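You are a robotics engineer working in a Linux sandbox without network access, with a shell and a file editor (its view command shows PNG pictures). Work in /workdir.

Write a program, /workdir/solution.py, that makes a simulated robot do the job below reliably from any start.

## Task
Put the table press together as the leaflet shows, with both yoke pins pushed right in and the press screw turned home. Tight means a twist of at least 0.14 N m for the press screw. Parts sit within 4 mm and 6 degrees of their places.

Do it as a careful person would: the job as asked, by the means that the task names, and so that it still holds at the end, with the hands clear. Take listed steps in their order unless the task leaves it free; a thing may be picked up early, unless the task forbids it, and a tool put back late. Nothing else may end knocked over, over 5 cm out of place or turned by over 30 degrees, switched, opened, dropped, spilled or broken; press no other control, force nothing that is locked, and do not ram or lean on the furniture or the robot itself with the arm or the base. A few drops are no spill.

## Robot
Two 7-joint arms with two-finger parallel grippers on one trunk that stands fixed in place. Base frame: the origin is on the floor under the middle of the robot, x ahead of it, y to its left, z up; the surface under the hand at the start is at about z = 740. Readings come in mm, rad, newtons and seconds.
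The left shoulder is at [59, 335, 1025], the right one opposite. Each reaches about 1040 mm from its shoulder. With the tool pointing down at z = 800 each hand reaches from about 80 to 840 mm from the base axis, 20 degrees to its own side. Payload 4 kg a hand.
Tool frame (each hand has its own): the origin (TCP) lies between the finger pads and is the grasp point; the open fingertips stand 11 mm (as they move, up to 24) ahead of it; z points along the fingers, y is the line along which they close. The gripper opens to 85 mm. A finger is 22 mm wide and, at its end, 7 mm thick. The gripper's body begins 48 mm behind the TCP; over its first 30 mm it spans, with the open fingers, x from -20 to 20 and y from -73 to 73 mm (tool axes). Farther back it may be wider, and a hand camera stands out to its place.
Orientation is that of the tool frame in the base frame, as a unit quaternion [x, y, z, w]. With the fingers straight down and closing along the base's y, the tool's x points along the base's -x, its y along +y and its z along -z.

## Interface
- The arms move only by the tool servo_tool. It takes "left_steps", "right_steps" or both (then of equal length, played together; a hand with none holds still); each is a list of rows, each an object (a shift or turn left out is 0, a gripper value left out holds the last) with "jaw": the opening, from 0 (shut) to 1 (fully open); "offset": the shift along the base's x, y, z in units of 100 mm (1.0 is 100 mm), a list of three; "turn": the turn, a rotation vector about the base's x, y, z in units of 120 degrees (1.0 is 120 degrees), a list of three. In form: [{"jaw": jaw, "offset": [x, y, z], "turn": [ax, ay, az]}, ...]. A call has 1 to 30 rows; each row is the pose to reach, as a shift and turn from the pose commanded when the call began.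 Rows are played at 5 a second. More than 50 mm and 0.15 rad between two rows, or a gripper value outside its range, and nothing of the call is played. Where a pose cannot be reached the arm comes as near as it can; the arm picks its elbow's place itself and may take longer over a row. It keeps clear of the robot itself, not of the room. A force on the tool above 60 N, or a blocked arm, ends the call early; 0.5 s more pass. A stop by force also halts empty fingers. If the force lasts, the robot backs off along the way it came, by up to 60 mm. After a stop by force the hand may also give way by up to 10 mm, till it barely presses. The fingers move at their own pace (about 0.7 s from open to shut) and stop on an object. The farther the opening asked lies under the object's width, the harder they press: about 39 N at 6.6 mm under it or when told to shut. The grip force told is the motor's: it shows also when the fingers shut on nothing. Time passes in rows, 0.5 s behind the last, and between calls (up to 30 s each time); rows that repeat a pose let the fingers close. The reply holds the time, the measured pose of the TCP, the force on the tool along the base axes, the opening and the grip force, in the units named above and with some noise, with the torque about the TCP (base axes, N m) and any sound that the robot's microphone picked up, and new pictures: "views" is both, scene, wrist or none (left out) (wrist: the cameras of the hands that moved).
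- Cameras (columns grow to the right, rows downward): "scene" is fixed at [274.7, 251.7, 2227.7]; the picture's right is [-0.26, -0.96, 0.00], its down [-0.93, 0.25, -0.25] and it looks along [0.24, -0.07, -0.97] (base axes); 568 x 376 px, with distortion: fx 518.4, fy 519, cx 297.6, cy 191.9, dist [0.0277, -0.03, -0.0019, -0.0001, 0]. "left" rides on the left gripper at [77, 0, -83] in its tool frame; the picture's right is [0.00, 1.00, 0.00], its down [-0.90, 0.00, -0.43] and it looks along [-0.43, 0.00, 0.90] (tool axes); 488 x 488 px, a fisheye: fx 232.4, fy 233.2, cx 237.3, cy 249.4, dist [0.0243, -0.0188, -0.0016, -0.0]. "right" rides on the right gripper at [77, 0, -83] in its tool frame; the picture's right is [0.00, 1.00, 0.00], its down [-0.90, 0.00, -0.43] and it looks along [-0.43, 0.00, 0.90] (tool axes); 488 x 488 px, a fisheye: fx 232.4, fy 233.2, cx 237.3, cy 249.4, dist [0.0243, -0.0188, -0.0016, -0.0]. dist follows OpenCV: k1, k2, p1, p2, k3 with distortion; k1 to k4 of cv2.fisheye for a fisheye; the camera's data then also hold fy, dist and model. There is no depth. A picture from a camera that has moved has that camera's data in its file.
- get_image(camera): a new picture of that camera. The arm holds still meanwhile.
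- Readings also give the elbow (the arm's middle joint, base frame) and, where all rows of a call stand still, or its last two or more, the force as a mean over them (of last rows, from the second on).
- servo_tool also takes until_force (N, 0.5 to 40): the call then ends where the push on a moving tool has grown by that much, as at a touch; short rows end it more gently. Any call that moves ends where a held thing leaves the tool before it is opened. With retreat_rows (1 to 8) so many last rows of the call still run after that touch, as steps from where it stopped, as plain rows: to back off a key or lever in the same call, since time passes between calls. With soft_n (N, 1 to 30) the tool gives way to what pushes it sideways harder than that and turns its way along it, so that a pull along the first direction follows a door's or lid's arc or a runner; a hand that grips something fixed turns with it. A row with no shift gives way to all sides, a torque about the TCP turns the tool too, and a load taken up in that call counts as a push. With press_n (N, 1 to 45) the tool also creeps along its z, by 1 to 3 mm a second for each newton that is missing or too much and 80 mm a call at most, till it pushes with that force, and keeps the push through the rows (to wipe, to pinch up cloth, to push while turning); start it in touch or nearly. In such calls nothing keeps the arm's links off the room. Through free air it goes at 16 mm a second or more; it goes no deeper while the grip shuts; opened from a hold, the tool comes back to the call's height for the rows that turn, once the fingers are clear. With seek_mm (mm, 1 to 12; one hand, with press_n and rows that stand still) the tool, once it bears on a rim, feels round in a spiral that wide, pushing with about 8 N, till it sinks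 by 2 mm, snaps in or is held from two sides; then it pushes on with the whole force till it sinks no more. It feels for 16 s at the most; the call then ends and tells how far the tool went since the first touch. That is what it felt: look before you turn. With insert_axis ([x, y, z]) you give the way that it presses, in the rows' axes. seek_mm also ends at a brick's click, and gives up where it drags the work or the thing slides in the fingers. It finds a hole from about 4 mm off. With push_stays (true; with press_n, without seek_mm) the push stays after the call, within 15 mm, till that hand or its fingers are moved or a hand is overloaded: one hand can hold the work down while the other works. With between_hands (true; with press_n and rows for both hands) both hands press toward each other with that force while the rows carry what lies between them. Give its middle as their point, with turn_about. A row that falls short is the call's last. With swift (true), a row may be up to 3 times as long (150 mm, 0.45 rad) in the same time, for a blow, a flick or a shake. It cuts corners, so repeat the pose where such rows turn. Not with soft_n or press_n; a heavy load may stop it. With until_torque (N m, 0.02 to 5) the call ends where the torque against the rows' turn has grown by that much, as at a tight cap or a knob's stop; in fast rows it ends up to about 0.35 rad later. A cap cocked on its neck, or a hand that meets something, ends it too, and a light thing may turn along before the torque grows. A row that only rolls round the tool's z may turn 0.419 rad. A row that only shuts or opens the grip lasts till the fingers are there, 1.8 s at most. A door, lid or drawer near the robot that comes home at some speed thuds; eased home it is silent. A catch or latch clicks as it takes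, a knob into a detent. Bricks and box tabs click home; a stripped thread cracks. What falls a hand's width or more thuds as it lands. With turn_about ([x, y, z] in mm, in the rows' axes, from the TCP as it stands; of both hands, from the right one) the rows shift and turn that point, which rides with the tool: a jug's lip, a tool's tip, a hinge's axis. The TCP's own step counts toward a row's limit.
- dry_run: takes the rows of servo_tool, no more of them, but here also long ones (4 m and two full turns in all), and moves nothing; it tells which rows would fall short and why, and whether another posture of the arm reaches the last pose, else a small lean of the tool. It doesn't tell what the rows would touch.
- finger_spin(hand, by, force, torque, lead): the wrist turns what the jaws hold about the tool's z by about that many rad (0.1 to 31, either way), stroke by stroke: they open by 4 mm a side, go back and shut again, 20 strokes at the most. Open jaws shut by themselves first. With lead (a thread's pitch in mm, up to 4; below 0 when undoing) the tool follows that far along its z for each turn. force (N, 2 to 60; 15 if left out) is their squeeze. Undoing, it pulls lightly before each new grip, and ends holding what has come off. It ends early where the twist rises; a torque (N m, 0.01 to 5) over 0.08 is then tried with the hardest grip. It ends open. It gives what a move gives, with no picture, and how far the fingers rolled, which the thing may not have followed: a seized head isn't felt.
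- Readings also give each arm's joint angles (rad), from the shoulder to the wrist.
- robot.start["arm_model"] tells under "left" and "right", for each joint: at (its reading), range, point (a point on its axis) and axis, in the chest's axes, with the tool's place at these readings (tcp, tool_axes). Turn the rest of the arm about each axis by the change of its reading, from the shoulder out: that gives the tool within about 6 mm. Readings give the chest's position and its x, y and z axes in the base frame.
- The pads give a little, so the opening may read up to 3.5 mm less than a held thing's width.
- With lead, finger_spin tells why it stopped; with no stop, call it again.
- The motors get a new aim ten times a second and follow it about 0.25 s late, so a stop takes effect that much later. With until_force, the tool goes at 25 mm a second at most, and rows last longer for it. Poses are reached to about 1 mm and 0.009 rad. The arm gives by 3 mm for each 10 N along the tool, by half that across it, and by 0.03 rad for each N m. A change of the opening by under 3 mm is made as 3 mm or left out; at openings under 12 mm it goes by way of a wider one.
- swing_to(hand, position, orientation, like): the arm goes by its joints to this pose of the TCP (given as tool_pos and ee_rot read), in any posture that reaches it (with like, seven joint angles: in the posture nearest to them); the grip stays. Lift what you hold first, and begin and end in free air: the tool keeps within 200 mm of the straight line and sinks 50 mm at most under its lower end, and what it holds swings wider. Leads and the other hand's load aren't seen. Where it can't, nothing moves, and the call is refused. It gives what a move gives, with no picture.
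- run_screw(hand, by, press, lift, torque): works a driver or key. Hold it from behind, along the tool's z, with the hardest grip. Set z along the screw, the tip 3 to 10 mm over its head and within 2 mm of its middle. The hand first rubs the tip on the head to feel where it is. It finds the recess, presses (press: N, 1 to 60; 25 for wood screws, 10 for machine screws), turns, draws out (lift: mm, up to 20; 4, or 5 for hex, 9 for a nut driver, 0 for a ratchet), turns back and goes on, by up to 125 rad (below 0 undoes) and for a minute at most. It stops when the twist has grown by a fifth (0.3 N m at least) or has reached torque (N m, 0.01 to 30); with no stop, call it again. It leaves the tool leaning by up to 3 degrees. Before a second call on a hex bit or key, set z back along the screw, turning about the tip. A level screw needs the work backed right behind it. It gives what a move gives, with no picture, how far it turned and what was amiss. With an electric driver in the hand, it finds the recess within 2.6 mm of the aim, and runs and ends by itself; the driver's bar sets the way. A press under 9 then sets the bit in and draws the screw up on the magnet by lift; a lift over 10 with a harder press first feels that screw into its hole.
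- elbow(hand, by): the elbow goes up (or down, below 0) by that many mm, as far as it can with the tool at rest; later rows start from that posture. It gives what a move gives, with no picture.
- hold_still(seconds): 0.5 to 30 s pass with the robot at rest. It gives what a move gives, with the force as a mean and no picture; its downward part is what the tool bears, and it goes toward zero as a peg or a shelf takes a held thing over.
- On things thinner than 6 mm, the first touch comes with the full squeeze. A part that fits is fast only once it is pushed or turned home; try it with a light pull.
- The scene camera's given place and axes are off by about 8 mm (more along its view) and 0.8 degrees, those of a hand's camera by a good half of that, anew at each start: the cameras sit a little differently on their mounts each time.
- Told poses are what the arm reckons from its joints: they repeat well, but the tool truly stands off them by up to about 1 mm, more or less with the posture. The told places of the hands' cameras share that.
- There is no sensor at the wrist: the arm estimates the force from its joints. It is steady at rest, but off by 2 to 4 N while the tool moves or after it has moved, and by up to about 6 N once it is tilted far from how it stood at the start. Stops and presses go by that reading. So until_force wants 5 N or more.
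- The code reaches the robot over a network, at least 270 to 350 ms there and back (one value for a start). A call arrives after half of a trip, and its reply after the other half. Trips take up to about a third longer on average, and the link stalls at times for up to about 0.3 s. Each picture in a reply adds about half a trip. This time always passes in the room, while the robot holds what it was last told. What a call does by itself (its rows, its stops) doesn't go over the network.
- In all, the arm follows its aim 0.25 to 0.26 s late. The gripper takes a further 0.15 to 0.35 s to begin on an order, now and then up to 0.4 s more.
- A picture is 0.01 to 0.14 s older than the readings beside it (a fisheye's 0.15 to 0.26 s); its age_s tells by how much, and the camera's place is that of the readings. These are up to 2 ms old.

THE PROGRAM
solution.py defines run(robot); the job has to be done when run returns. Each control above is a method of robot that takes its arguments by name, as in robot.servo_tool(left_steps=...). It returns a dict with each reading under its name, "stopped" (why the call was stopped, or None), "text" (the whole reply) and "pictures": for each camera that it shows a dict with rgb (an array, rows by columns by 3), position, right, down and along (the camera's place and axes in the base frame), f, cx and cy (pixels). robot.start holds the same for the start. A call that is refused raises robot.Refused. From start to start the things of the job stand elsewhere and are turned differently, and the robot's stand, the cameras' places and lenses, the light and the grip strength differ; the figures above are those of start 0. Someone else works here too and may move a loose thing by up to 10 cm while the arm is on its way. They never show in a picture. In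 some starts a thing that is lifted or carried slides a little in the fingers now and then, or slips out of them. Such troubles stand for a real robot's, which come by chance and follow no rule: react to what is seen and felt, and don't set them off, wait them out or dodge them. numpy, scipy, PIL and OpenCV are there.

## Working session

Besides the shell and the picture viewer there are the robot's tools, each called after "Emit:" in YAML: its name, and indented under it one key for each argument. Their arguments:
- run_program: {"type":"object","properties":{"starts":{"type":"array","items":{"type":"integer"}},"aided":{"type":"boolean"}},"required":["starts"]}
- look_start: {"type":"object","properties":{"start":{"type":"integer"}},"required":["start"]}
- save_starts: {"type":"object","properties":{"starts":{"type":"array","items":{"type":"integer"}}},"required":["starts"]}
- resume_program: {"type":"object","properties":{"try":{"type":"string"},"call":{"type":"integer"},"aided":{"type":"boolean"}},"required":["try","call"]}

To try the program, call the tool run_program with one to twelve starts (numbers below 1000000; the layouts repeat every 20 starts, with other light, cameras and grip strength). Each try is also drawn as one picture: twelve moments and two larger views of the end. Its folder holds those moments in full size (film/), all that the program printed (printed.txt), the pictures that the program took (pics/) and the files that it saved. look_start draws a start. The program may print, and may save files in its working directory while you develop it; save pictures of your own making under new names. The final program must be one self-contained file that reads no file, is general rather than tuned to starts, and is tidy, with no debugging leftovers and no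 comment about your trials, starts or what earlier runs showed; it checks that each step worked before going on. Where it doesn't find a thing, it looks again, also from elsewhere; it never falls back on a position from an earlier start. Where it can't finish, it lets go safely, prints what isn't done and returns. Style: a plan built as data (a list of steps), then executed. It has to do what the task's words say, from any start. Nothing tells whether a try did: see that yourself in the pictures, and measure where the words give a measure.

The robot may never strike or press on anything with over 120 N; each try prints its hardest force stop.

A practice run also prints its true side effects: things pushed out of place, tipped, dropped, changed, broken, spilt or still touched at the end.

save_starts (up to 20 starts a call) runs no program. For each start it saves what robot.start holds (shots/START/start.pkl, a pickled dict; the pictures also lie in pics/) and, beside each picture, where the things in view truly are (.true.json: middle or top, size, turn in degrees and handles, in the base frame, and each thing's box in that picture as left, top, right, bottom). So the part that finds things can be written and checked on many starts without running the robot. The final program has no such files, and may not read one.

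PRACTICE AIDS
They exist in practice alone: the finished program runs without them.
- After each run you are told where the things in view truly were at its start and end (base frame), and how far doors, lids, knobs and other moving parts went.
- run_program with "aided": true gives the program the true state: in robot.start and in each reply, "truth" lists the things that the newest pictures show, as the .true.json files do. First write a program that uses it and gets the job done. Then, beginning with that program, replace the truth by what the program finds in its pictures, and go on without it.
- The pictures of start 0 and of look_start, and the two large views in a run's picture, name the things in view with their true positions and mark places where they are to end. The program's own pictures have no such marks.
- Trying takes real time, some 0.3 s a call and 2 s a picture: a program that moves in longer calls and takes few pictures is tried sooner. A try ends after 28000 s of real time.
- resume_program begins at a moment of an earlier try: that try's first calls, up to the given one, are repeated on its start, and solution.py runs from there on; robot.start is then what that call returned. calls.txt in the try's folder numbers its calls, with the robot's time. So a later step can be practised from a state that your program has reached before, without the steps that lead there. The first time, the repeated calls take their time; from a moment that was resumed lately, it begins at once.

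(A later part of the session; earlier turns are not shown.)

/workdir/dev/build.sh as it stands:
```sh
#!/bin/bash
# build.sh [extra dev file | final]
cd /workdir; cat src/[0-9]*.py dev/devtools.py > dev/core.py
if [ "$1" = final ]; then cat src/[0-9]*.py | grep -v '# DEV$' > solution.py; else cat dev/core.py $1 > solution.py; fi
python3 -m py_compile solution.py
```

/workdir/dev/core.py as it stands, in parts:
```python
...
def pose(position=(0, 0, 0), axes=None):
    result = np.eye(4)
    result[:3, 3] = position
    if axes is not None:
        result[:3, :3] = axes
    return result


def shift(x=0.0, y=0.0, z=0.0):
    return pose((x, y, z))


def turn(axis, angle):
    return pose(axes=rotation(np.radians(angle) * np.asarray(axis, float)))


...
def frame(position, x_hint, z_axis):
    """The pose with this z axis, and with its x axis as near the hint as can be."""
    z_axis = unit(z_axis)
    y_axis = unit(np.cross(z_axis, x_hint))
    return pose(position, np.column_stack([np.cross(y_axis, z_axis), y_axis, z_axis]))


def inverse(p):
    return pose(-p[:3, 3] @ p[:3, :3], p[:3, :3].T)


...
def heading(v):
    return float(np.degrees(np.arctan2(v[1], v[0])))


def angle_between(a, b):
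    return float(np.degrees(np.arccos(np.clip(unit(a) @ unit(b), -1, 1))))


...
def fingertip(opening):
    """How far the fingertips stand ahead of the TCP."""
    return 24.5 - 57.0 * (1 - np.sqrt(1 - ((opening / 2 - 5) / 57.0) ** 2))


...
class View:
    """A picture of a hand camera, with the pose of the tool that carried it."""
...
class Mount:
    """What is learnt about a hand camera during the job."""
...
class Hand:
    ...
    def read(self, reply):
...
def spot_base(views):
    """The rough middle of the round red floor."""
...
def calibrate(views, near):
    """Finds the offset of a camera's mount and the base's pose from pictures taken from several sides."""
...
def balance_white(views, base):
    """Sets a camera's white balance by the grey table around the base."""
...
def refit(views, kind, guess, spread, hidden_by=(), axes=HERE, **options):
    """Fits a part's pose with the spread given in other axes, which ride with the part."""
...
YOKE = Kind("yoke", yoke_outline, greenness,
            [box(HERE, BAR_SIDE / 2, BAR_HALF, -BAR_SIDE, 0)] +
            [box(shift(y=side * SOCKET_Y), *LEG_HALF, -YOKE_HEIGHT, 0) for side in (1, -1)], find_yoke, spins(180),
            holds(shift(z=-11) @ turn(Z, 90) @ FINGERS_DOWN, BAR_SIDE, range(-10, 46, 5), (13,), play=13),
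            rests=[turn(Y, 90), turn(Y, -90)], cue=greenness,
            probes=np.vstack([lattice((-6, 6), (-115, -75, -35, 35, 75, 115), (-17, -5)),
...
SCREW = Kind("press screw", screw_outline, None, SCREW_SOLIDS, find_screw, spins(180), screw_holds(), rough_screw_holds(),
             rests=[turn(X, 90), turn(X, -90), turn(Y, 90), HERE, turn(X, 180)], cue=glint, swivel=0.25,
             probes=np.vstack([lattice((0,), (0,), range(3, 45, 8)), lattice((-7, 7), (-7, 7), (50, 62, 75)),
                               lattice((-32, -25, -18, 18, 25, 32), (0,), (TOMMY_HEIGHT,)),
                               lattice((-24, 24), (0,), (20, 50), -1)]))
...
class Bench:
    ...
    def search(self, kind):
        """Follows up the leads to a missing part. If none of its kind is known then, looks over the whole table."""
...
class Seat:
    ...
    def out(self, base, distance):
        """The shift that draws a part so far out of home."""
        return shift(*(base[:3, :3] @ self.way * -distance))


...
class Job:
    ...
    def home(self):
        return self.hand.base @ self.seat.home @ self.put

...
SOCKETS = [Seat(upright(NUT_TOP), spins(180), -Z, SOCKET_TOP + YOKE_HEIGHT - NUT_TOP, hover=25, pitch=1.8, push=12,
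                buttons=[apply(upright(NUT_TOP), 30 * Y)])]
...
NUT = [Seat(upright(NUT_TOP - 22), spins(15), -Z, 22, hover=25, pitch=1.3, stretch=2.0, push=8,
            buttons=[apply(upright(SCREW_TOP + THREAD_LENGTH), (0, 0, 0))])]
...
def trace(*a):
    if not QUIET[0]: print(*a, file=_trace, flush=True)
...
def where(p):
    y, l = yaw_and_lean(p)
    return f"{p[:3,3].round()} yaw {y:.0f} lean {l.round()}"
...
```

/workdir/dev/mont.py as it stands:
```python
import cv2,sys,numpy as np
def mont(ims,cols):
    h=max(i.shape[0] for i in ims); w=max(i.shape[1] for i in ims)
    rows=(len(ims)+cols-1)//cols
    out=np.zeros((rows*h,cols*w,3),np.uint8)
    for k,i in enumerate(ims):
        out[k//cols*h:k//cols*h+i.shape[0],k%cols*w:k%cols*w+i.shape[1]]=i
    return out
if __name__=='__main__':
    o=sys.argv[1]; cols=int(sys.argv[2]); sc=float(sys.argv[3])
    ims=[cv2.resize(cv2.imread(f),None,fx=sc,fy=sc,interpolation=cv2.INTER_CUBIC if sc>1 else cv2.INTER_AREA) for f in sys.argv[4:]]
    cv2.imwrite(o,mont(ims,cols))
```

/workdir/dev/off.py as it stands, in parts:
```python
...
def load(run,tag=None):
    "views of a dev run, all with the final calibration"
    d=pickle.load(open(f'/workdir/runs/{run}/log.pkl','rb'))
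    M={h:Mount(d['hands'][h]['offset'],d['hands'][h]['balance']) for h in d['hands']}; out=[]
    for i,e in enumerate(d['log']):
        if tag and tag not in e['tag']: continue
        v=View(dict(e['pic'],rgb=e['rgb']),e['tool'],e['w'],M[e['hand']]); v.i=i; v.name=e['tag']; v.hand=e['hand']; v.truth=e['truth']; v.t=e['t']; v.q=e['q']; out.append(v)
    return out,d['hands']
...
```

View /workdir/v/e2.png

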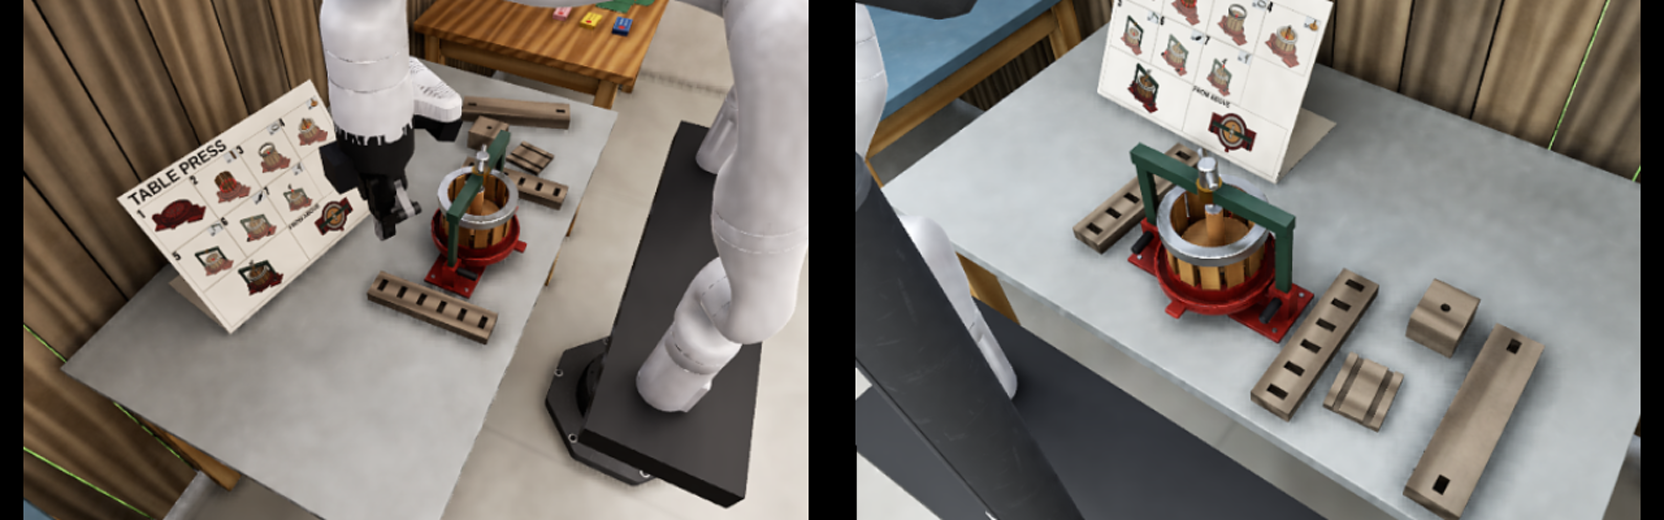

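View /workdir/v/p152.png

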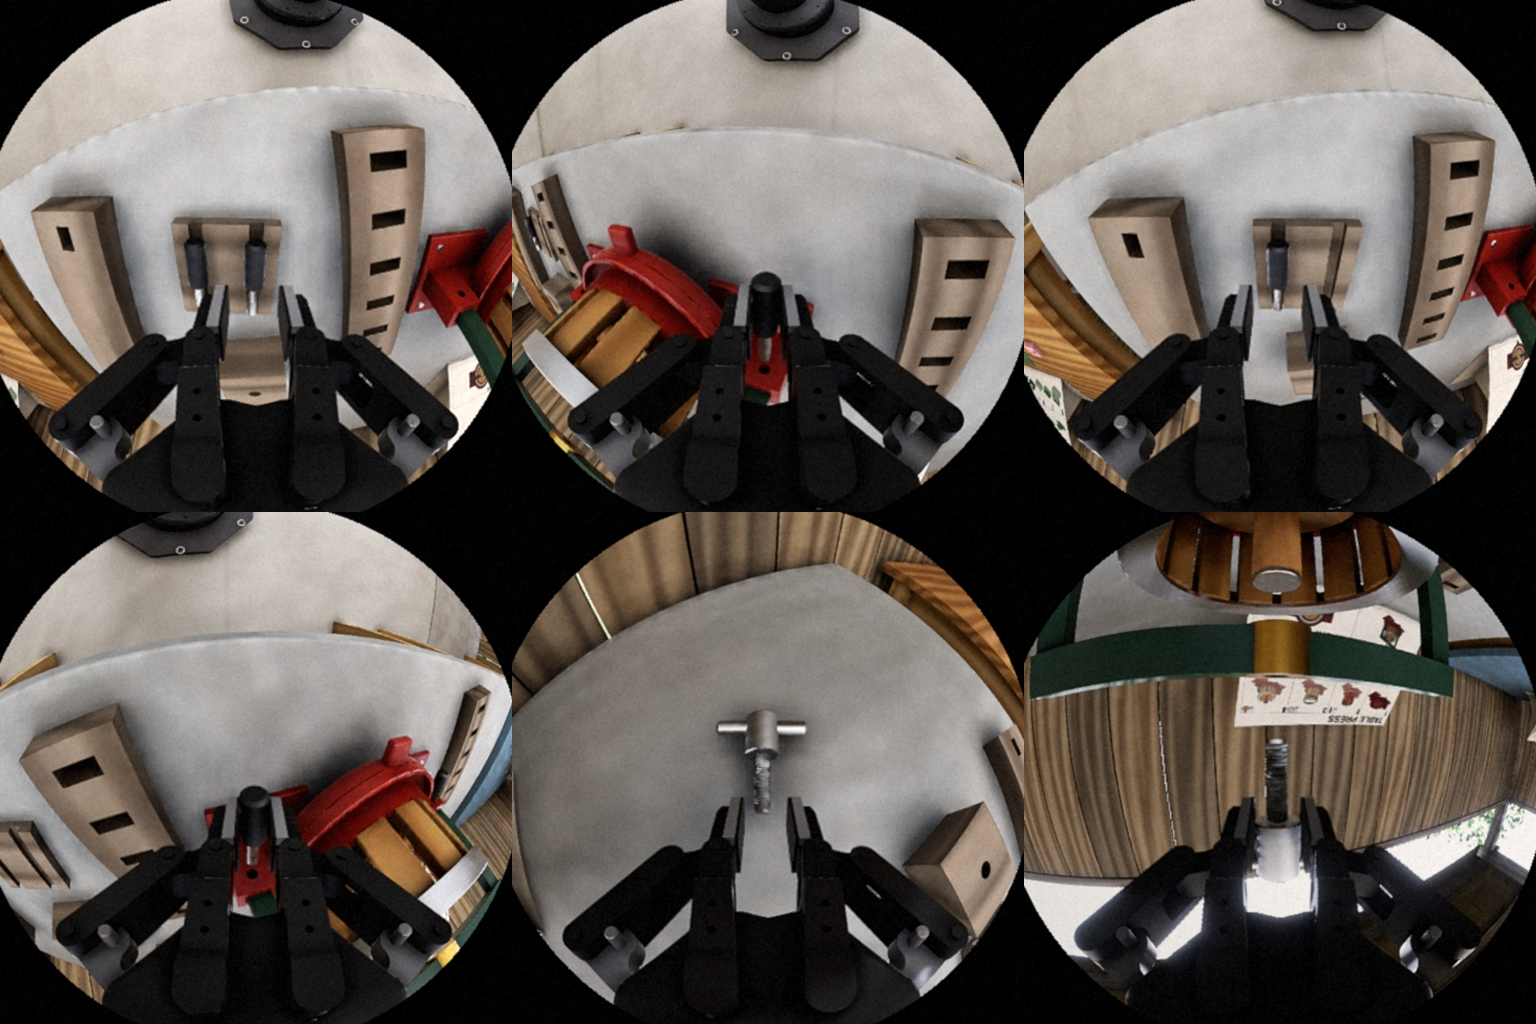

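```bash
cd /workdir && P=runs/033_start152/pics && python3 - <<'E'
import cv2,numpy as np,json
P='runs/033_start152/pics/'
ims=[]
for n in ('474_left','482_left','514_left','571_left','573_left','575_left'):
    im=cv2.imread(P+n+'.png'); print(n,json.load(open(P+n+'.json')))
    c=im[70:390,80:400] if n[:3] in('474','482','514') else im[84:404,84:404]
    c=cv2.resize(c,None,fx=1.65,fy=1.65,interpolation=cv2.INTER_CUBIC); cv2.putText(c,n,(5,25),0,0.8,(0,255,255),2); ims.append(c)
cv2.imwrite('v/z152.png',np.vstack([np.hstack(ims[:3]),np.hstack(ims[3:])]))
E
```

```text
474_left {'position': [712.4, 248.5, 912.6], 'right': [0.9734, -0.0051, 0.2289], 'down': [-0.0604, -0.9702, 0.235], 'along': [0.2209, -0.2426, -0.9447], 'f': 232.4, 'cx': 237.3, 'cy': 249.4, 'fy': 233.2, 'dist': [0.0243, -0.0188, -0.0016, -0.0], 'model': 'fisheye', 'age_s': 0.192}
482_left {'position': [483.0, 40.0, 959.4], 'right': [-0.2623, 0.965, 0.0003], 'down': [-0.2538, -0.0692, 0.9648], 'along': [0.931, 0.2531, 0.263], 'f': 232.4, 'cx': 237.3, 'cy': 249.4, 'fy': 233.2, 'dist': [0.0243, -0.0188, -0.0016, -0.0], 'model': 'fisheye', 'age_s': 0.196}
514_left {'position': [486.4, 41.4, 960.0], 'right': [-0.2645, 0.9644, -0.001], 'down': [-0.2693, -0.0728, 0.9604], 'along': [0.9261, 0.2542, 0.2789], 'f': 232.4, 'cx': 237.3, 'cy': 249.4, 'fy': 233.2, 'dist': [0.0243, -0.0188, -0.0016, -0.0], 'model': 'fisheye', 'age_s': 0.188}
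571_left {'position': [504.2, 40.0, 1085.2], 'right': [-0.3244, 0.9459, -0.0026], 'down': [0.8546, 0.2942, 0.4281], 'along': [0.4057, 0.1366, -0.9037], 'f': 232.4, 'cx': 237.3, 'cy': 249.4, 'fy': 233.2, 'dist': [0.0243, -0.0188, -0.0016, -0.0], 'model': 'fisheye', 'age_s': 0.189}
573_left {'position': [606.6, -22.1, 1084.7], 'right': [-0.9874, -0.1579, 0.0047], 'down': [-0.1406, 0.8914, 0.4308], 'along': [-0.0722, 0.4247, -0.9024], 'f': 232.4, 'cx': 237.3, 'cy': 249.4, 'fy': 233.2, 'dist': [0.0243, -0.0188, -0.0016, -0.0], 'model': 'fisheye', 'age_s': 0.182}
575_left {'position': [683.2, 67.7, 1084.7], 'right': [-0.022, -0.9998, 0.0003], 'down': [-0.9033, 0.0199, 0.4285], 'along': [-0.4284, 0.0091, -0.9035], 'f': 232.4, 'cx': 237.3, 'cy': 249.4, 'fy': 233.2, 'dist': [0.0243, -0.0188, -0.0016, -0.0], 'model': 'fisheye', 'age_s': 0.207}
```

View /workdir/v/z152.png

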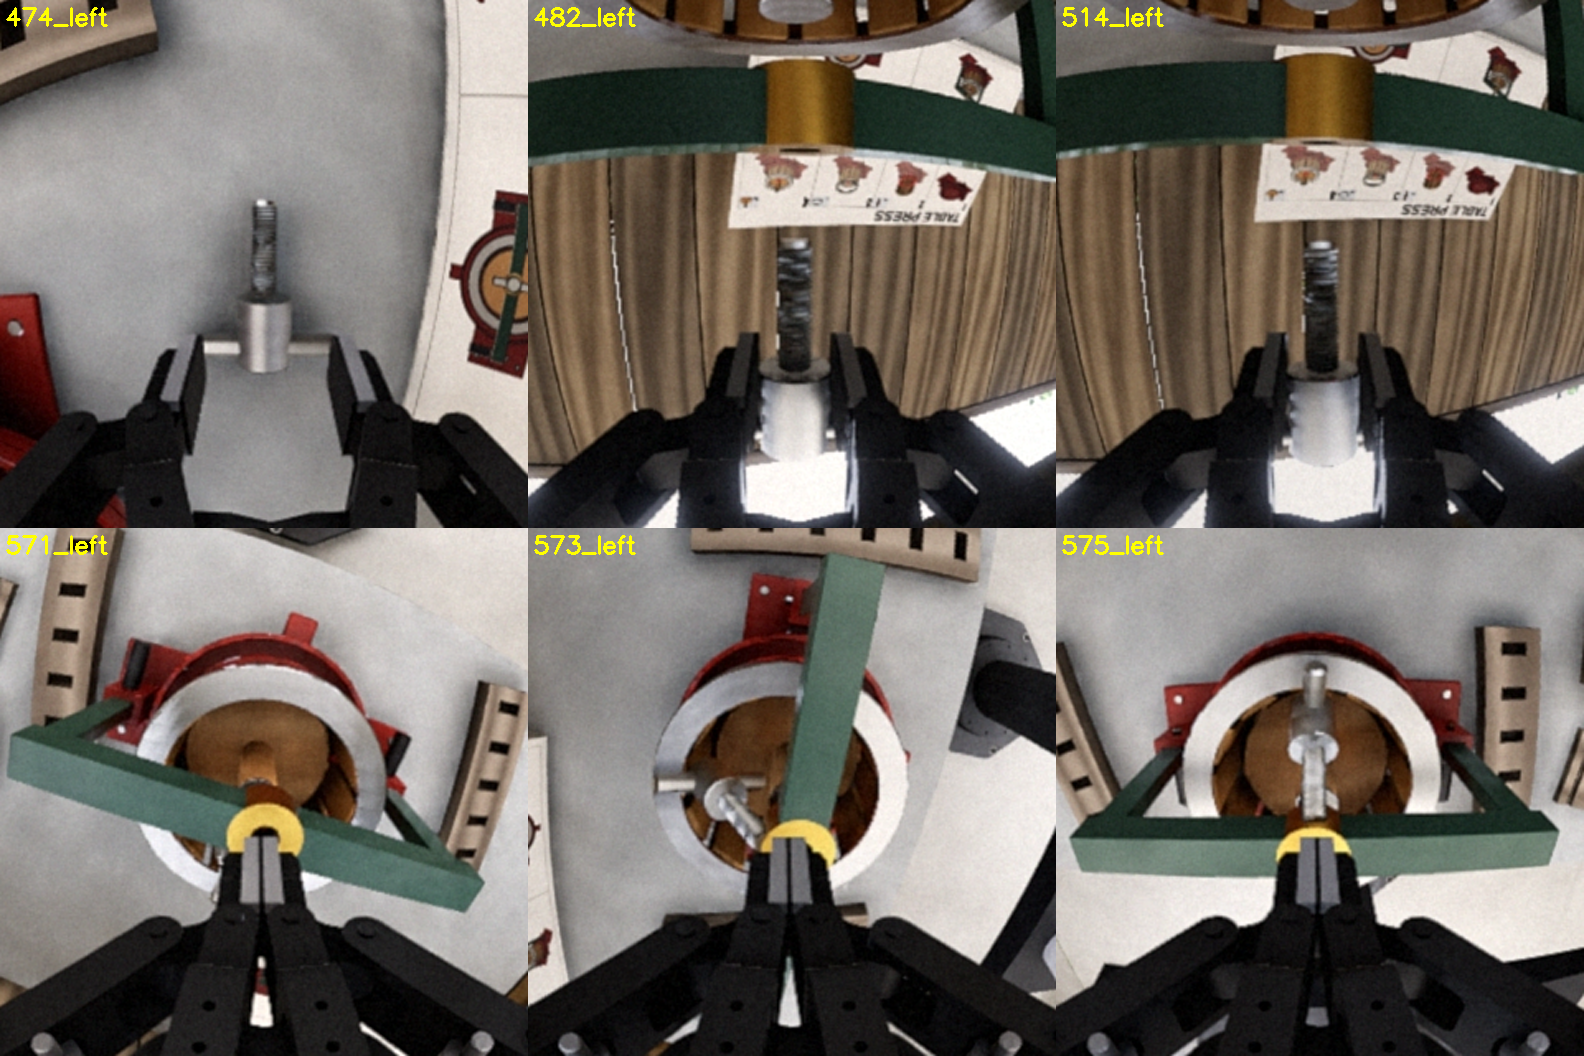

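```bash
cd /workdir && python3 - <<'E'
import glob,re
for f in sorted(glob.glob('runs/02[5-9]_*/trace.txt')+glob.glob('runs/03[0-2]_*/trace.txt')):
    L=open(f).read().splitlines()
    idx=[i for i,l in enumerate(L) if l.startswith('JOB press screw')]
    for i in idx:
        j=next((k for k in range(i+1,len(L)) if L[k].startswith(('STEP','JOB','DETOUR','TROUBLE'))),len(L))
        seg=L[i:j]; pe=[l.strip() for l in seg if 'peck' in l]
        m=re.search(r'put (.*)',L[i]); 
        held=[l.strip()[:70] for l in seg if l.strip().startswith('held')]
        print(f.split('/')[1][:12],L[i].split()[3],m.group(1),'pecks',len(pe),'|',pe[-1][5:45] if pe else '','|',' ; '.join(held)[:170])
E
```

```text
025_start102 right [ 440.   69. 1002.] yaw -165 lean [-0. -0.] pecks 1 | [0. 0.] 8.0 then 25.4/22.0 [0.9 0.7 0. ] | held #70 0.36 26 [-0.3  0.4 -0.9] [-0.  -0.  -0.2]
025_start111 right [474. 164. 977.] yaw 15 lean [68. 18.] pecks 1 | [0. 0.] 8.2 then 26.2/22.0 [ 4.1  3.1 -3 | held #56 0.57 41 [-0.5 -0.9  0.3] [-0.  0. -0.]
027_start112 left [575.  66. 971.] yaw 15 lean [87. 23.] pecks 6 | [-0.65  1.13] 7.6 then 26.1/22.0 [-0.9   | held #65 0.66 51 [-0.3 -0.1  2.5] [ 0.1  0.2 -0. ]
027_start113 right [376. 166. 974.] yaw -165 lean [77. 21.] pecks 1 | [0. 0.] 8.1 then 26.0/22.0 [-0.3 -1.  -0 | held #65 0.58 80 [-0.4 -1.2 -2.7] [ 0. -0. -0.]
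027_start114 left [583.  83. 974.] yaw 120 lean [ 40. -69.] pecks 1 | [0. 0.] 8.4 then 25.9/22.0 [ 0.9 -2.6 -2 | held #70 0.46 62 [-0.4 -1.1 -1.5] [ 0.   0.  -0.1]
027_start115 right [524. 122. 980.] yaw -180 lean [60.  0.] pecks 27 | [0. 0.] 7.7 then 22.4/22.0 [-2.1  0.9  9 | held #60 0.65 64 [ 0.2  0.7 -1.2] [0.1 0.7 0.6] ; held #61 0.77 75 [-0.2 -0.  -2.3] [0.  0.3 0.2] ; held #62 0.88 86 [ 0.   5.6 -1.8] [ 4.9 -0.2  0.1]
027_start116 right [474. 110. 978.] yaw -150 lean [61. 35.] pecks 8 | [0. 0.] 8.1 then 26.1/22.0 [-5.2  0.4 -6 | held #60 0.62 61 [-0.1 -0.9 -1.4] [ 0.  -0.  -0.1] ; held #61 0.57 77 [-0.5  4.3 -2.4] [ 5.  -0.2 -0.3]
027_start117 right [425.  71. 974.] yaw 180 lean [80. -0.] pecks 1 | [0. 0.] 7.6 then 26.4/22.0 [ 0.  -0.6 -2 | held #66 0.43 58 [ 0.9 -0.6 -1. ] [-0.1 -0.1  0.1]
027_start118 right [426. 117. 974.] yaw -165 lean [77. 21.] pecks 1 | [0. 0.] 8.4 then 25.9/22.0 [-0.7  0.7 -1 | held #69 0.69 94 [ 0.5 -0.6 -2.2] [-0.   0.2  0.2]
027_start119 right [475. 166. 974.] yaw -165 lean [77. 21.] pecks 1 | [0. 0.] 8.6 then 26.1/22.0 [-0.1  4.9  1 | held #65 0.43 59 [-1.5  0.  -2.3] [-0.   0.7  0.1]
027_start120 right [ 583.  119. 1007.] yaw -165 lean [19.  5.] pecks 1 | [0. 0.] 8.4 then 26.4/22.0 [-0.7 -1.2 -0 | held #65 0.45 35 [ 1.7 -0.   1.1] [ 0. -0. -0.]
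027_start121 right [ 487.  170. 1002.] yaw 180 lean [10. -0.] pecks 3 | [ 0.65 -1.13] 10.7 then 29.1/22.0 [ 0.4  | held #60 0.45 39 [ 0.7  0.2 -0.3] [-0.1  0.  -0.2]
027_start122 right [ 440.   71. 1002.] yaw -165 lean [-0. -0.] pecks 6 | [-0.65  1.13] 10.4 then 27.2/22.0 [-2.9  | held #60 0.60 47 [ 1.5 -0.2  0.8] [ 0.1 -0.   0.2]
027_start123 right [572. 171. 977.] yaw -0 lean [70. -0.] pecks 4 | [1.3 0. ] 8.0 then 25.0/22.0 [0.7 4.9 2. | held #60 0.85 62 [ 0.  -1.1  0.6] [0.  0.1 0. ]
030_start115 right [524. 122. 980.] yaw -180 lean [60.  0.] pecks 6 | [0.65 1.13] 10.8 then 28.2/22.0 [-0.4  1 | held #1 0.67 66 [-0.   0.3 -2.2] [0.1 0.7 0.7]
031_start124 right [471. 212. 971.] yaw 20 lean [85. 31.] pecks 1 | [0. 0.] 8.8 then 25.9/22.0 [0.1 1.6 0.9] | held #79 0.53 41 [-1.4  0.6  0.5] [-0.2  0.5 -0.1]
031_start125 right [ 490.   69. 1002.] yaw -165 lean [-0. -0.] pecks 1 | [0. 0.] 7.7 then 26.4/22.0 [ 3.8  0.2 -1 | held #60 0.27 21 [-0.5  0.7  1.8] [-0.1 -0.  -0.1]
031_start126 right [498. 206. 980.] yaw 120 lean [-30.  52.] pecks 3 | [-1.3  0. ] 5.3 then 24.5/22.0 [-1.9 -0. | held #65 0.55 39 [-0.6 -2.9  1.9] [-0.   0.3  0. ]
031_start127 left [576. 162. 977.] yaw 30 lean [61. 35.] pecks 10 | [-1.3  0. ] 7.1 then 25.2/22.0 [0.3 0.6  | held #60 0.71 52 [-0.  -3.1 -0.1] [ 0.  -0.1 -0. ] ; held #61 0.78 57 [-0.1  1.7  0.4] [-0. -0. -0.]
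031_start128 right [529.  31. 977.] yaw -45 lean [ 50. -49.] pecks 1 | [0. 0.] 8.1 then 26.4/22.0 [ 0.4  0.  -1 | held #60 0.81 58 [ 0.4 -1.4  1.3] [-0.  -0.2  0. ]
031_start129 right [425.  70. 974.] yaw -180 lean [80.  0.] pecks 1 | [0. 0.] 8.0 then 26.0/22.0 [-1.5  2.   0 | held #60 0.66 90 [ 0.5  0.7 -1.7] [-0.  -0.3  0.1]
031_start130 right [426. 118. 974.] yaw -165 lean [77. 21.] pecks 1 | [0. 0.] 8.8 then 25.5/22.0 [ 0.8 -0.6  0 | held #60 0.62 84 [ 0.1 -0.9 -3.3] [0.  0.3 0.2]
031_start131 right [472. 166. 977.] yaw 15 lean [68. 18.] pecks 11 | [-0.65 -1.13] 8.6 then 25.4/22.0 [-2.5   | held #60 0.72 52 [-0.2 -0.6  1.3] [-0. -0. -0.] ; held #61 0.70 51 [0.6 1.2 0.3] [-0.  -0.3  0. ]
031_start132 left [575.  66. 971.] yaw 15 lean [87. 23.] pecks 1 | [0. 0.] 8.1 then 26.2/22.0 [-0.2  0.7 -1 | held #74 0.70 52 [-0.1 -1.2  0.7] [ 0.1 -0.  -0. ]
031_start133 right [400. 159. 974.] yaw 135 lean [-57.  57.] pecks 0 |  | 
031_start133 right [377. 162. 976.] yaw -150 lean [61. 35.] pecks 2 | [1.3 0. ] 10.8 then 28.8/22.0 [ 2.4  0.6 | held #69 0.55 48 [ 0.1 -0.8 -4.6] [ 0.1 -0.4 -0.1]
031_start134 left [585.  88. 974.] yaw 110 lean [ 27. -75.] pecks 1 | [0. 0.] 8.1 then 26.2/22.0 [ 0.  -1.1 -3 | held #65 0.72 102 [ 0.1 -1.1 -2.2] [-0.1  0.5  0.3]
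031_start135 right [524. 121. 980.] yaw 180 lean [60. -0.] pecks 5 | [ 0.65 -1.13] 10.7 then 28.5/22.0 [-0.1  | held #68 0.71 66 [ 0.3  0.6 -3.5] [ 0.  -0.1 -0.2]
032_start136 right [472. 119. 981.] yaw -180 lean [60.  0.] pecks 0 |  | 
032_start136 right [497. 107. 976.] yaw 120 lean [-35.  61.] pecks 1 | [0. 0.] 7.6 then 26.1/22.0 [0.1 1.3 0.7] | held #178 0.74 52 [-0.8  0.6  0.4] [-0.   0.3  0. ]
032_start137 right [419.  67. 975.] yaw -175 lean [80.  7.] pecks 0 |  | 
032_start137 right [456.  56. 974.] yaw -40 lean [-69.  58.] pecks 0 |  | 
032_start137 left [426.  66. 971.] yaw 15 lean [87. 23.] pecks 0 |  | 
032_start137 left [424.  62. 971.] yaw -155 lean [82. 38.] pecks 0 |  | 
032_start137 right [425.  67. 971.] yaw 10 lean [89. 16.] pecks 0 |  | 
032_start137 right [446.  56. 974.] yaw 115 lean [-34.  72.] pecks 0 |  | 
032_start137 right [452.  52. 974.] yaw -55 lean [-52.  74.] pecks 12 | [ 0.65 -1.13] 9.6 then 26.1/22.0 [-0.2 - | held #318 0.61 89 [ 0.8 -0.3 -1.3] [ 0.  -0.3  0. ] ; held #319 0.57 83 [-0.1  0.1 -0.3] [-0. -0. -0.]
032_start138 right [424. 116. 974.] yaw -165 lean [77. 21.] pecks 1 | [0. 0.] 8.0 then 25.7/22.0 [-1.1 -1.3  0 | held #66 0.56 77 [ 0.2  0.7 -2.2] [ 0.  -0.2  0.1]
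032_start139 right [470. 164. 974.] yaw 15 lean [87. 23.] pecks 0 |  | 
032_start139 right [501. 151. 974.] yaw 120 lean [-45.  78.] pecks 0 |  | 
032_start139 right [471. 164. 978.] yaw -165 lean [68. 18.] pecks 5 | [ 0.65 -1.13] 5.1 then 22.4/22.0 [2.9 2. | held #208 0.39 38 [-0.1 -0.6 -2.2] [ 0. -0.  0.]
032_start140 right [ 588.  119. 1002.] yaw -165 lean [19.  5.] pecks 1 | [0. 0.] 8.0 then 25.7/22.0 [-0.2  0.7  0 | held #106 0.36 26 [ 0.3  0.  -1.5] [-0. -0.  0.]
032_start141 right [ 489.  171. 1002.] yaw 180 lean [10. -0.] pecks 3 | [-1.3  0. ] 10.5 then 27.8/22.0 [ 1.4 -2 | held #436 0.54 45 [ 0.7 -0.4  0.4] [ 0.1  0.  -0.1]
032_start142 right [ 439.   70. 1002.] yaw -165 lean [-0. -0.] pecks 0 |  | 
032_start142 right [426.  70. 978.] yaw -180 lean [60.  0.] pecks 27 | [0. 0.] 8.4 then 26.1/22.0 [-2.2 -1.1  1 | held #131 0.80 78 [-0.1 -1.6 -3.7] [-0.   0.1  0.2] ; held #132 0.76 74 [-0.1  0.  -2.6] [-0.1  0.2  0.3] ; held #133 0.74 73 [-0.2 -5.9 -2.7] [-5.   0.3  0.2]
032_start143 right [572. 169. 977.] yaw -0 lean [70. -0.] pecks 45 | [-3.9  0. ] -1.3 | held #180 0.62 45 [-0.8 -3.   0.5] [ 0.   0.3 -0. ] ; held #181 0.70 52 [ 0.3 -0.5  2.1] [-0.  -0.2 -0. ] ; held #182 0.62 48 [-0.2  0.9  1.9] [ 5. -0. -0.]
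032_start143 right [575. 169. 976.] yaw 180 lean [70. -0.] pecks 1 | [0. 0.] 8.3 then 25.6/22.0 [-0.7 -0.8  1 | held #188 0.40 40 [-0.1 -0.7 -4.3] [ 0.1 -0.5 -0.1]
032_start144 right [471. 212. 971.] yaw 20 lean [85. 31.] pecks 0 |  | 
032_start144 left [475. 211. 971.] yaw 30 lean [78. 45.] pecks 1 | [0. 0.] 8.5 then 26.0/22.0 [-0.3  2.4 -0 | held #160 0.67 51 [-0.1 -1.4  0.1] [ 0.  0. -0.]
032_start145 right [ 491.   70. 1002.] yaw -165 lean [-0. -0.] pecks 1 | [0. 0.] 8.1 then 26.6/22.0 [-2.3 -0.3 -3 | held #441 0.61 43 [-0.8  0.1  1.2] [ 0.  -0.   0.1]
032_start146 right [497. 205. 980.] yaw 120 lean [-30.  52.] pecks 0 |  | 
032_start146 left [475. 210. 974.] yaw 30 lean [69. 40.] pecks 1 | [0. 0.] 8.3 then 25.7/22.0 [ 0.9 -1.1 -2 | held #377 0.70 53 [-0.1  0.2 -0.7] [-0. -0. -0.]
032_start147 left [576. 161. 977.] yaw 30 lean [61. 35.] pecks 3 | [-1.3  0. ] 7.4 then 25.8/22.0 [ 1.6 -0. | held #109 0.79 57 [-0.6 -1.1  0.6] [-0.   0.2 -0. ]
```

```bash
cd /workdir && cat dev/devtools.py dev/embed.py; for s in 142 143; do echo == $s; awk '/STEP put the press screw/{f=1} f' runs/032_start$s/trace.txt | grep -v "stroke\|stray" | cut -c1-150 | head -75; done
```

```text
# ---------------------------------------------------------------- DEV
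import pickle, time, traceback
np.set_printoptions(suppress=True, precision=2, linewidth=250)
LOG, TAG, CALLS, POINTS = [], ["start"], [0], []
_trace = open("trace.txt", "w") if __name__ != "core" else None
QUIET = [False]
def trace(*a):
    if not QUIET[0]: print(*a, file=_trace, flush=True)
_look = Hand.look
def _logged(self):
    v = _look(self)
    pic = self.reply["pictures"][self.name]
    LOG.append(dict(tag=TAG[0], hand=self.name, pic={k: pic[k] for k in pic if k != "rgb"}, rgb=np.asarray(pic["rgb"], np.uint8), tool=self.pose, w=self.opening,
                    t=self.reply["t"], truth={}, q=self.joints))
    return v
Hand.look = _logged
def note(what, fit, guess):
    d = inverse(guess) @ fit.pose
    LOG[-1]["truth"][what] = (guess, fit.pose)
    trace(f"  {what} #{len(LOG) - 1} {fit.share:.2f} {fit.count}", d[:3, 3].round(1), np.degrees(rotvec(d[:3, :3])).round(1))
ALL_SEATS = SLOTS + ON_STAVES + ON_FLOOR + SOCKETS + PIN_HOLES + NUT
def state(bench):
    S = lambda ss: [(s.pose, s.half, s.round) for s in ss]
    P = lambda ps: [(p.kind.name, p.pose, S(p.fixture)) for p in ps]
    return dict(hands={h.name: dict(offset=h.mount.offset, balance=h.mount.balance, base=h.base) for h in bench.hands}, base=bench.base,
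                loose=P(bench.loose), fitted=P(bench.fitted), fixtures=S(bench.fixtures), filled=[ALL_SEATS.index(s) for s in bench.filled], busy=bench.busy.name, leads=bench.leads[:])
def restore(bench, s):
    S = lambda ss: [Solid(*x) for x in ss]
    K = {k.name: k for k in COUNTS}
    P = lambda ps: [Part(K[n], p, S(f)) for n, p, f in ps]
    for h in bench.hands:
        d = s["hands"][h.name]; h.mount.offset, h.mount.balance, h.base = d["offset"], d["balance"], d["base"]
    bench.base = s["base"]; bench.press = [solid.moved(bench.base) for solid in BASE_SOLIDS + LEAFLET]
    bench.loose, bench.fitted, bench.fixtures = P(s["loose"]), P(s["fitted"]), S(s["fixtures"])
    bench.filled = {ALL_SEATS[i] for i in s["filled"]}; bench.busy = getattr(bench, s["busy"]); bench.yoke_seen = True; bench.leads = list(s.get("leads", []))
BENCH = []
def checkpoint(bench, step):
    BENCH[:] = [bench]
    POINTS.append(dict(step=step.name, call=CALLS[0], state=state(bench)))
def where(p):
    y, l = yaw_and_lean(p)
    return f"{p[:3,3].round()} yaw {y:.0f} lean {l.round()}"
class Counting:
    def __init__(self, robot): self._r = robot; self.start = robot.start; self.Refused = robot.Refused
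    def __getattr__(self, name):
        f = getattr(self._r, name)
        def call(**k):
            CALLS[0] += 1
            r = f(**k)
            if r["stopped"] and "asked" not in r["stopped"]: trace("   STOP", name, r["stopped"][:200])
            for line in r["text"].split("\n"):
                if "sound" in line or "hear" in line or "microphone" in line: trace("   SOUND", line[:200])
            return r
        return call
_run = run
RESUME, SKIP, EXTRA = None, (), None
def run(robot):
    global PLAN
    t0 = time.time()
    PLAN = [s for s in PLAN if not any(w in s.name for w in SKIP)]
    if RESUME:
        CALLS[0] = RESUME["call"]
        PLAN = [Step("restore", lambda b: restore(b, RESUME["state"]))] + PLAN[[s.name for s in PLAN].index(RESUME["step"]):]
    if EXTRA: PLAN.append(Step("extra", EXTRA, tries=1))
    try:
        _run(Counting(robot))
    except Exception:
        traceback.print_exc(); trace("CRASH", traceback.format_exc()[-600:])
    trace("END real", round(time.time() - t0), "cpu", round(time.process_time()))
    pickle.dump(dict(log=LOG, hands=state(BENCH[0])["hands"], points=POINTS, end=state(BENCH[0])), open("log.pkl", "wb"))
"embed.py run step-name [nth] : prints RESUME literal; the call number goes to stderr"
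import sys,pickle,base64,zlib
d=pickle.load(open(f'/workdir/runs/{sys.argv[1]}/log.pkl','rb'))
p=[p for p in d['points'] if sys.argv[2] in p['step']][int(sys.argv[3]) if len(sys.argv)>3 else 0]
print(p['step'],'call',p['call'],file=sys.stderr)
print('RESUME = pickle.loads(__import__("zlib").decompress(__import__("base64").b64decode("%s")))'%base64.b64encode(zlib.compress(pickle.dumps(p))).decode())
== 142
STEP put the press screw into the nut 1748 call 590
JOB press screw right cost 27 0 w 26.0 take [ 650. -209.  815.] yaw -111 lean [-0. -0.] put [ 439.   70. 1002.] yaw -165 lean [-0. -0.]
  pre #121 0.68 65 [-0.5 -0.   0. ] [ 0.   0.  -0.7]
  at [-0.25  0.15  0.56] [-2.1 -2.1 -0.7]
INJECT press screw [516. -33. 991.] yaw -145 lean [-0.  0.]
   SOUND heard: thud
TROUBLE put the press screw into the nut the press screw slipped out of the right hand
SLIP press screw [516. -34. 991.] yaw -145 lean [-0.  0.] from [ 649.86 -209.41  777.07]
STEP put the press screw into the nut 1778 call 602
JOB press screw right cost 148 38 w 26.0 take [525. -44. 795.] yaw -53 lean [-31.  45.] put [426.  70. 978.] yaw -180 lean [60.  0.]
  pre #130 0.56 56 [ 0.2  2.1 -0.2] [ 0.  -0.2 -1.5]
  at [-0.55 -0.22  0.51] [ 0.   1.9 -0.6]
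   ELBOW [ -21.1 -105.  1371. ] 28
      to [  54.  -132.9 1397. ] 11 None
  hover [-1.  -1.   1.2] 32.9 26.0 [ 1.64  0.48  0.43  1.9   1.21  0.87 -2.15]
  held #131 0.80 78 [-0.1 -1.6 -3.7] [-0.   0.1  0.2]
  peck [0. 0.] 4.0
  peck [1.3 0. ] 3.7
  peck [-1.3  0. ] 4.4
  peck [-0.65 -1.13] 4.4
  peck [ 0.65 -1.13] 4.0
  peck [0.65 1.13] 4.3
  peck [-0.65  1.13] 4.3
  hover [-2.  -1.6 -0.2] 32.8 26.0 [ 1.6   0.47  0.38  1.89  1.2   0.9  -2.14]
  held #132 0.76 74 [-0.1  0.  -2.6] [-0.1  0.2  0.3]
  peck [0. 0.] 4.2
  peck [1.3 0. ] 3.7
  peck [-1.3  0. ] 4.2
  peck [-0.65 -1.13] 4.2
  peck [ 0.65 -1.13] 4.1
  peck [0.65 1.13] 3.9
  peck [-0.65  1.13] 4.1
  peck [2.6 0. ] 3.9
  peck [-2.6  0. ] 4.2
  peck [-1.95 -1.13] 4.2
  peck [ 1.95 -1.13] 3.7
  peck [1.95 1.13] 3.7
  peck [-1.95  1.13] 4.2
  peck [-3.25 -1.13] 4.7
  peck [ 3.25 -1.13] 3.7
  peck [3.9 0. ] 3.8
  peck [3.25 1.13] 3.5
  peck [-3.25  1.13] 4.4
  peck [-3.9  0. ] 4.6
  hover [-1.5 -0.4  1.8] 32.5 26.0 [ 1.52  0.47  0.26  1.89  1.25  0.95 -2.19]
  held #133 0.74 73 [-0.2 -5.9 -2.7] [-5.   0.3  0.2]
  peck [0. 0.] 8.4 then 26.1/22.0 [-2.2 -1.1  1.2] [ 0.14 -0.2  -4.08]
  press 1.7 [-1.8 -0.2 13. ]
STEP turn the press screw home 2064 call 726
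    tighten [440.  70. 985.] yaw 72 lean [ 0. -0.] 0.43 open -0.07
  press -0.4 [-0.8  2.2 10.4]
END real 3385 cpu 390
== 143
STEP put the press screw into the nut 2108 call 699
JOB press screw right cost 128 41 w 26.0 take [793. -53. 769.] yaw -140 lean [12. 16.] put [572. 169. 977.] yaw -0 lean [70. -0.]
  pre #179 0.65 90 [ 0.   0.  -0.8] [-0.   0.1 -0. ]
  at [ 0.28 -0.03  0.52] [ 0.6 -1.8  1.8]
  hover [ 0.6 -1.6  1.4] 35.8 25.6 [ 1.08  0.79 -0.13  1.44  1.59  1.11  1.  ]
  held #180 0.62 45 [-0.8 -3.   0.5] [ 0.   0.3 -0. ]
  peck [0. 0.] -0.1
  peck [1.3 0. ] -0.2
  peck [-1.3  0. ] -0.0
  peck [-0.65 -1.13] -0.2
  peck [ 0.65 -1.13] -0.0
  peck [0.65 1.13] -0.2
  peck [-0.65  1.13] -0.2
  hover [-1.3 -2.8  0.6] 36.4 25.6 [ 1.09  0.79 -0.11  1.44  1.57  1.1   1.  ]
  held #181 0.70 52 [ 0.3 -0.5  2.1] [-0.  -0.2 -0. ]
  peck [0. 0.] -0.6
  peck [1.3 0. ] -0.5
  peck [-1.3  0. ] -0.5
  peck [-0.65 -1.13] -0.8
  peck [ 0.65 -1.13] -0.6
  peck [0.65 1.13] -0.7
  peck [-0.65  1.13] -0.4
  peck [2.6 0. ] -0.6
  peck [-2.6  0. ] -0.4
  peck [-1.95 -1.13] -0.7
  peck [ 1.95 -1.13] -0.8
  peck [1.95 1.13] -0.4
  peck [-1.95  1.13] -0.5
  peck [-3.25 -1.13] -0.6
  peck [ 3.25 -1.13] -0.6
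  peck [3.9 0. ] -0.6
  peck [3.25 1.13] -0.6
  peck [-3.25  1.13] -0.3
  peck [-3.9  0. ] -0.2
  hover [ 0.2 -0.9 -0.6] 35.4 25.6 [ 1.12  0.79 -0.06  1.44  1.55  1.08  1.  ]
  held #182 0.62 48 [-0.2  0.9  1.9] [ 5. -0. -0.]
  peck [0. 0.] -1.4
  peck [1.3 0. ] -1.4
  peck [-1.3  0. ] -1.4
  peck [-0.65 -1.13] -1.2
  peck [ 0.65 -1.13] -1.3
  peck [0.65 1.13] -1.1
  peck [-0.65  1.13] -1.3
  peck [2.6 0. ] -1.3
  peck [-2.6  0. ] -1.4
  peck [-1.95 -1.13] -1.2
  peck [ 1.95 -1.13] -1.2
  peck [1.95 1.13] -1.2
  peck [-1.95  1.13] -1.1
  peck [-3.25 -1.13] -1.0
  peck [ 3.25 -1.13] -0.8
  peck [3.9 0. ] -1.0
  peck [3.25 1.13] -1.2
  peck [-3.25  1.13] -1.3
  peck [-3.9  0. ] -1.3
TROUBLE put the press screw into the nut the press screw does not go into its place
  down [ 0.66 -5.45  0.23] [ 1.2 -2.   0.3]
STEP put the press screw into the nut 2460 call 865
JOB press screw right cost 167 35 w 26.0 take [792. -53. 767.] yaw 41 lean [15. 13.] put [575. 169. 976.] yaw 180 lean [70. -0.]
  pre #187 0.45 69 [ 0.5 -0.  -0.1] [-0.  -0.1  0. ]
  at [0.19 0.   0.4 ] [-0.8 -2.1  1. ]
   ELBOW [  79.8   -5.  1291.1] 29
      to [ 144.9  -39.  1317. ] 10 None
  hover [-0.3 -1.3  2.1] 36.2 25.2 [ 1.31  0.8   0.28  1.44  1.38  0.88 -2.12]
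  held #188 0.40 40 [-0.1 -0.7 -4.3] [ 0.1 -0.5 -0.1]
  peck [0. 0.] 8.3 then 25.6/22.0 [-0.7 -0.8  1. ] [ 1.   -0.41 -3.6 ]
  press 1.0 [-0.9 -2.7  9.2]
STEP turn the press screw home 2516 call 885
    tighten [590. 170. 984.] yaw 86 lean [ 0. -0.] 0.57 open 0.15
  press -0.4 [-0.5  0.1  7. ]
END real 3900 cpu 419
```

```bash
cd /workdir && cat > /tmp/rec.py <<'E'
import sys; sys.path.insert(0,'/workdir/dev')
from off import *
vs,_=load('031_start132'); told=[v for v in vs if v.hand=='left'][0].told
P='runs/033_start152/pics/'; M=Mount()
def V(n,w=85.):
    j=json.load(open(P+n+'_left.json')); j['rgb']=cv2.imread(P+n+'_left.png')[:,:,::-1]
    return View(j,frame(j['position'],j['right'],j['along'])@inverse(told),w,M)
near=spot_base([V('005')]); cal=[V(n) for n in '008 010 013 015 018 020'.split()]
base=calibrate(cal,near); balance_white(cal,base); print(base[:3,3],heading(base[:3,0]),M.offset)
seat=NUT[0]
for n in ('482','514'):
    v=V(n,26.); print(n,where(v.tool))
    put=min(seat.turns,key=lambda t:angle_between((base@t)[:3,0],v.tool[:3,1]))
    held=inverse(v.tool)@seat.out(base,seat.depth+seat.hover)@base@seat.home@put
    print(' held',held[:3,3],held[:3,2])
    if n=='482': h0=held; p0=put
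    pads=shift(z=fingertip(26)-12)
    for sw in range(-15,16,3):
        ax=pads@turn(Y,sw)
        f=refit([v],SCREW,ax@inverse(pads)@h0,(2,.3,1.5,.3,.25,.4),axes=ax,carried=True,reaches=(7,4,2.5,1.5))
        print('  ',sw,round(f.share,2),f.count,round(f.weight,1),'tip',(v.tool@f.pose)[:3,3])
    f=refit([v],YOKE,base@SOCKETS[0].home,(3,3,1,.3,1,1)); print(' yoke',f.share,f.count,f.pose[:3,3])
pickle.dump(dict(offset=M.offset,balance=M.balance,base=base,held=h0,put=p0),open('/tmp/s152.pkl','wb'))
E
dev/build.sh >/dev/null; OMP_NUM_THREADS=1 python3 /tmp/rec.py; sed -n 500,512p runs/033_start152/calls.txt | tr '\n' ';'
cat > solution.py <<'E'
def run(robot):
    s = robot.start
    print({k: s[k] for k in s if k.startswith("left_") or k == "t"})
    for cam in ("left", "scene"):
        r = robot.get_image(camera=cam)
        t = r.get("truth")
        t = t.get("things", t) if isinstance(t, dict) else t
        print(cam, [x for x in (t or []) if "screw" in str(x) or "press yoke" in str(x)])
E
```

```text
[591.24  69.78 806.6 ] 0.036511192104037575 [-2.33  2.82 -8.08  0.06 -0.06 -0.2 ]
482 [ 575.   65. 1021.] yaw 15 lean [77. 21.]
 held [44.79  0.09 25.44] [-0.98 -0.   -0.18]
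   -15 0.73 48 23.4 tip [602.39  72.17 978.4 ]
   -12 0.69 47 16.2 tip [601.07  71.69 973.01]
   -9 0.77 56 25.3 tip [598.33  70.84 969.86]
   -6 0.7 51 20.1 tip [595.59  70.04 969.38]
   -3 0.72 53 20.3 tip [592.79  69.32 969.15]
   0 0.65 48 13.8 tip [589.67  68.59 969.21]
   3 0.59 44 10.0 tip [586.7   67.89 969.33]
   6 0.44 33 4.5 tip [583.65  67.25 969.61]
   9 0.42 31 4.0 tip [581.5   66.71 970.45]
   12 0.47 35 4.4 tip [580.32  66.41 971.12]
   15 0.44 33 5.7 tip [578.55  65.88 970.12]
 yoke 0.6890243902439024 113 [590.5   70.65 946.12]
514 [ 577.   67. 1023.] yaw 15 lean [78. 21.]
 held [47.76 -0.61 22.46] [-0.99 -0.   -0.16]
   -15 0.6 39 11.7 tip [605.61  73.26 979.84]
   -12 0.55 36 7.9 tip [605.07  73.13 978.07]
   -9 0.59 39 11.1 tip [603.31  72.66 977.63]
   -6 0.63 42 12.4 tip [600.69  71.96 977.5 ]
   -3 0.61 41 12.8 tip [597.87  71.14 977.34]
   0 0.59 40 11.1 tip [595.23  70.55 977.14]
   3 0.47 32 5.5 tip [591.95  69.92 977.02]
   6 0.59 41 11.6 tip [589.26  69.22 976.97]
   9 0.61 43 12.1 tip [585.6   68.34 976.97]
   12 0.49 37 4.5 tip [586.71  68.53 974.44]
   15 0.64 49 10.5 tip [583.75  67.66 975.27]
 yoke 0.41975308641975306 68 [595.75  70.47 945.97]
500 1203.2 s servo_tool;501 1204.8 s servo_tool;502 1205.8 s servo_tool;503 1210.0 s servo_tool;504 1212.2 s servo_tool;505 1213.8 s servo_tool;506 1214.9 s servo_tool;507 1216.5 s servo_tool;508 1217.9 s servo_tool;509 1219.7 s servo_tool;510 1222.9 s servo_tool;511 1224.5 s servo_tool;512 1227.6 s servo_tool;
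```

Emit:
resume_program:
  try: "033_start152"
  call: 504
  aided: true

```text
start 152: the program ran to its end; ended at 1213 s after 2 calls; force stops 0; side effects: press yoke is still touched; press screw is still touched; picture: runs/034_start152/film.png
truly, at the start (base frame, mm): oak stave middle [471.0, 295.0, 796.0], turned -76.0 degrees; oak stave middle [511.0, 305.0, 796.0], turned -76.0 degrees; oak stave middle [552.0, 316.0, 796.0], turned -76.0 degrees; oak stave middle [593.0, 326.0, 796.0], turned -76.0 degrees; oak stave middle [633.0, 336.0, 796.0], turned -76.0 degrees; oak stave middle [674.0, 347.0, 796.0], turned -76.0 degrees; oak stave middle [467.0, -135.0, 796.0], turned -84.0 degrees; oak stave middle [509.0, -131.0, 796.0], turned -84.0 degrees; oak stave middle [551.0, -126.0, 796.0], turned -84.0 degrees; oak stave middle [593.0, -122.0, 796.0], turned -84.0 degrees; oak stave middle [635.0, -118.0, 796.0], turned -84.0 degrees; oak stave middle [676.0, -114.0, 796.0], turned -84.0 degrees; yoke pin middle [555.0, -232.0, 758.0], turned -100.0 degrees; yoke pin middle [547.0, -276.0, 758.0], turned -100.0 degrees; top hoop middle [506.0, 542.0, 749.0], turned -118.0 degrees; pressing plate middle [724.0, 478.0, 787.0], turned 18.0 degrees
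truly, at the end (base frame, mm): oak stave middle [622.0, 125.0, 835.0], turned -30.0 degrees; oak stave middle [645.0, 102.0, 835.0], turned -60.0 degrees; oak stave middle [654.0, 70.0, 835.0], turned 90.0 degrees; oak stave middle [558.0, 126.0, 835.0], turned -149.0 degrees; oak stave middle [622.0, 15.0, 835.0], turned 30.0 degrees; oak stave middle [590.0, 134.0, 835.0], turned 0.0 degrees; oak stave middle [534.0, 38.0, 835.0], turned -61.0 degrees; oak stave middle [646.0, 38.0, 835.0], turned 60.0 degrees; oak stave middle [558.0, 14.0, 835.0], turned -30.0 degrees; oak stave middle [535.0, 102.0, 835.0], turned 59.0 degrees; oak stave middle [590.0, 6.0, 835.0], turned 0.0 degrees; oak stave middle [526.0, 70.0, 835.0], turned 90.0 degrees; yoke pin middle [573.0, 186.0, 786.0], turned -92.0 degrees; yoke pin middle [573.0, -46.0, 786.0], turned -90.0 degrees; top hoop middle [590.0, 70.0, 879.0], turned -89.0 degrees; pressing plate middle [588.0, 69.0, 854.0], turned -73.0 degrees
{'t': 1212.2, 'left_tool_pos': [570.8, 63.2, 968.9], 'left_ee_rot': [-0.113, 0.859, 0.073, 0.493], 'left_ft_force': [1.5, 0.9, 2.9], 'left_moment': [-0.25, 0.37, 0.17], 'left_grip_width': 25.7, 'left_grasp_force': 22.5, 'left_joint angles': [1.004, 0.588, 0.108, 1.906, 1.471, 0.887, 0.794], 'left_elbow': [189.9, 136.2, 1374.0]}
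left []
scene []
```

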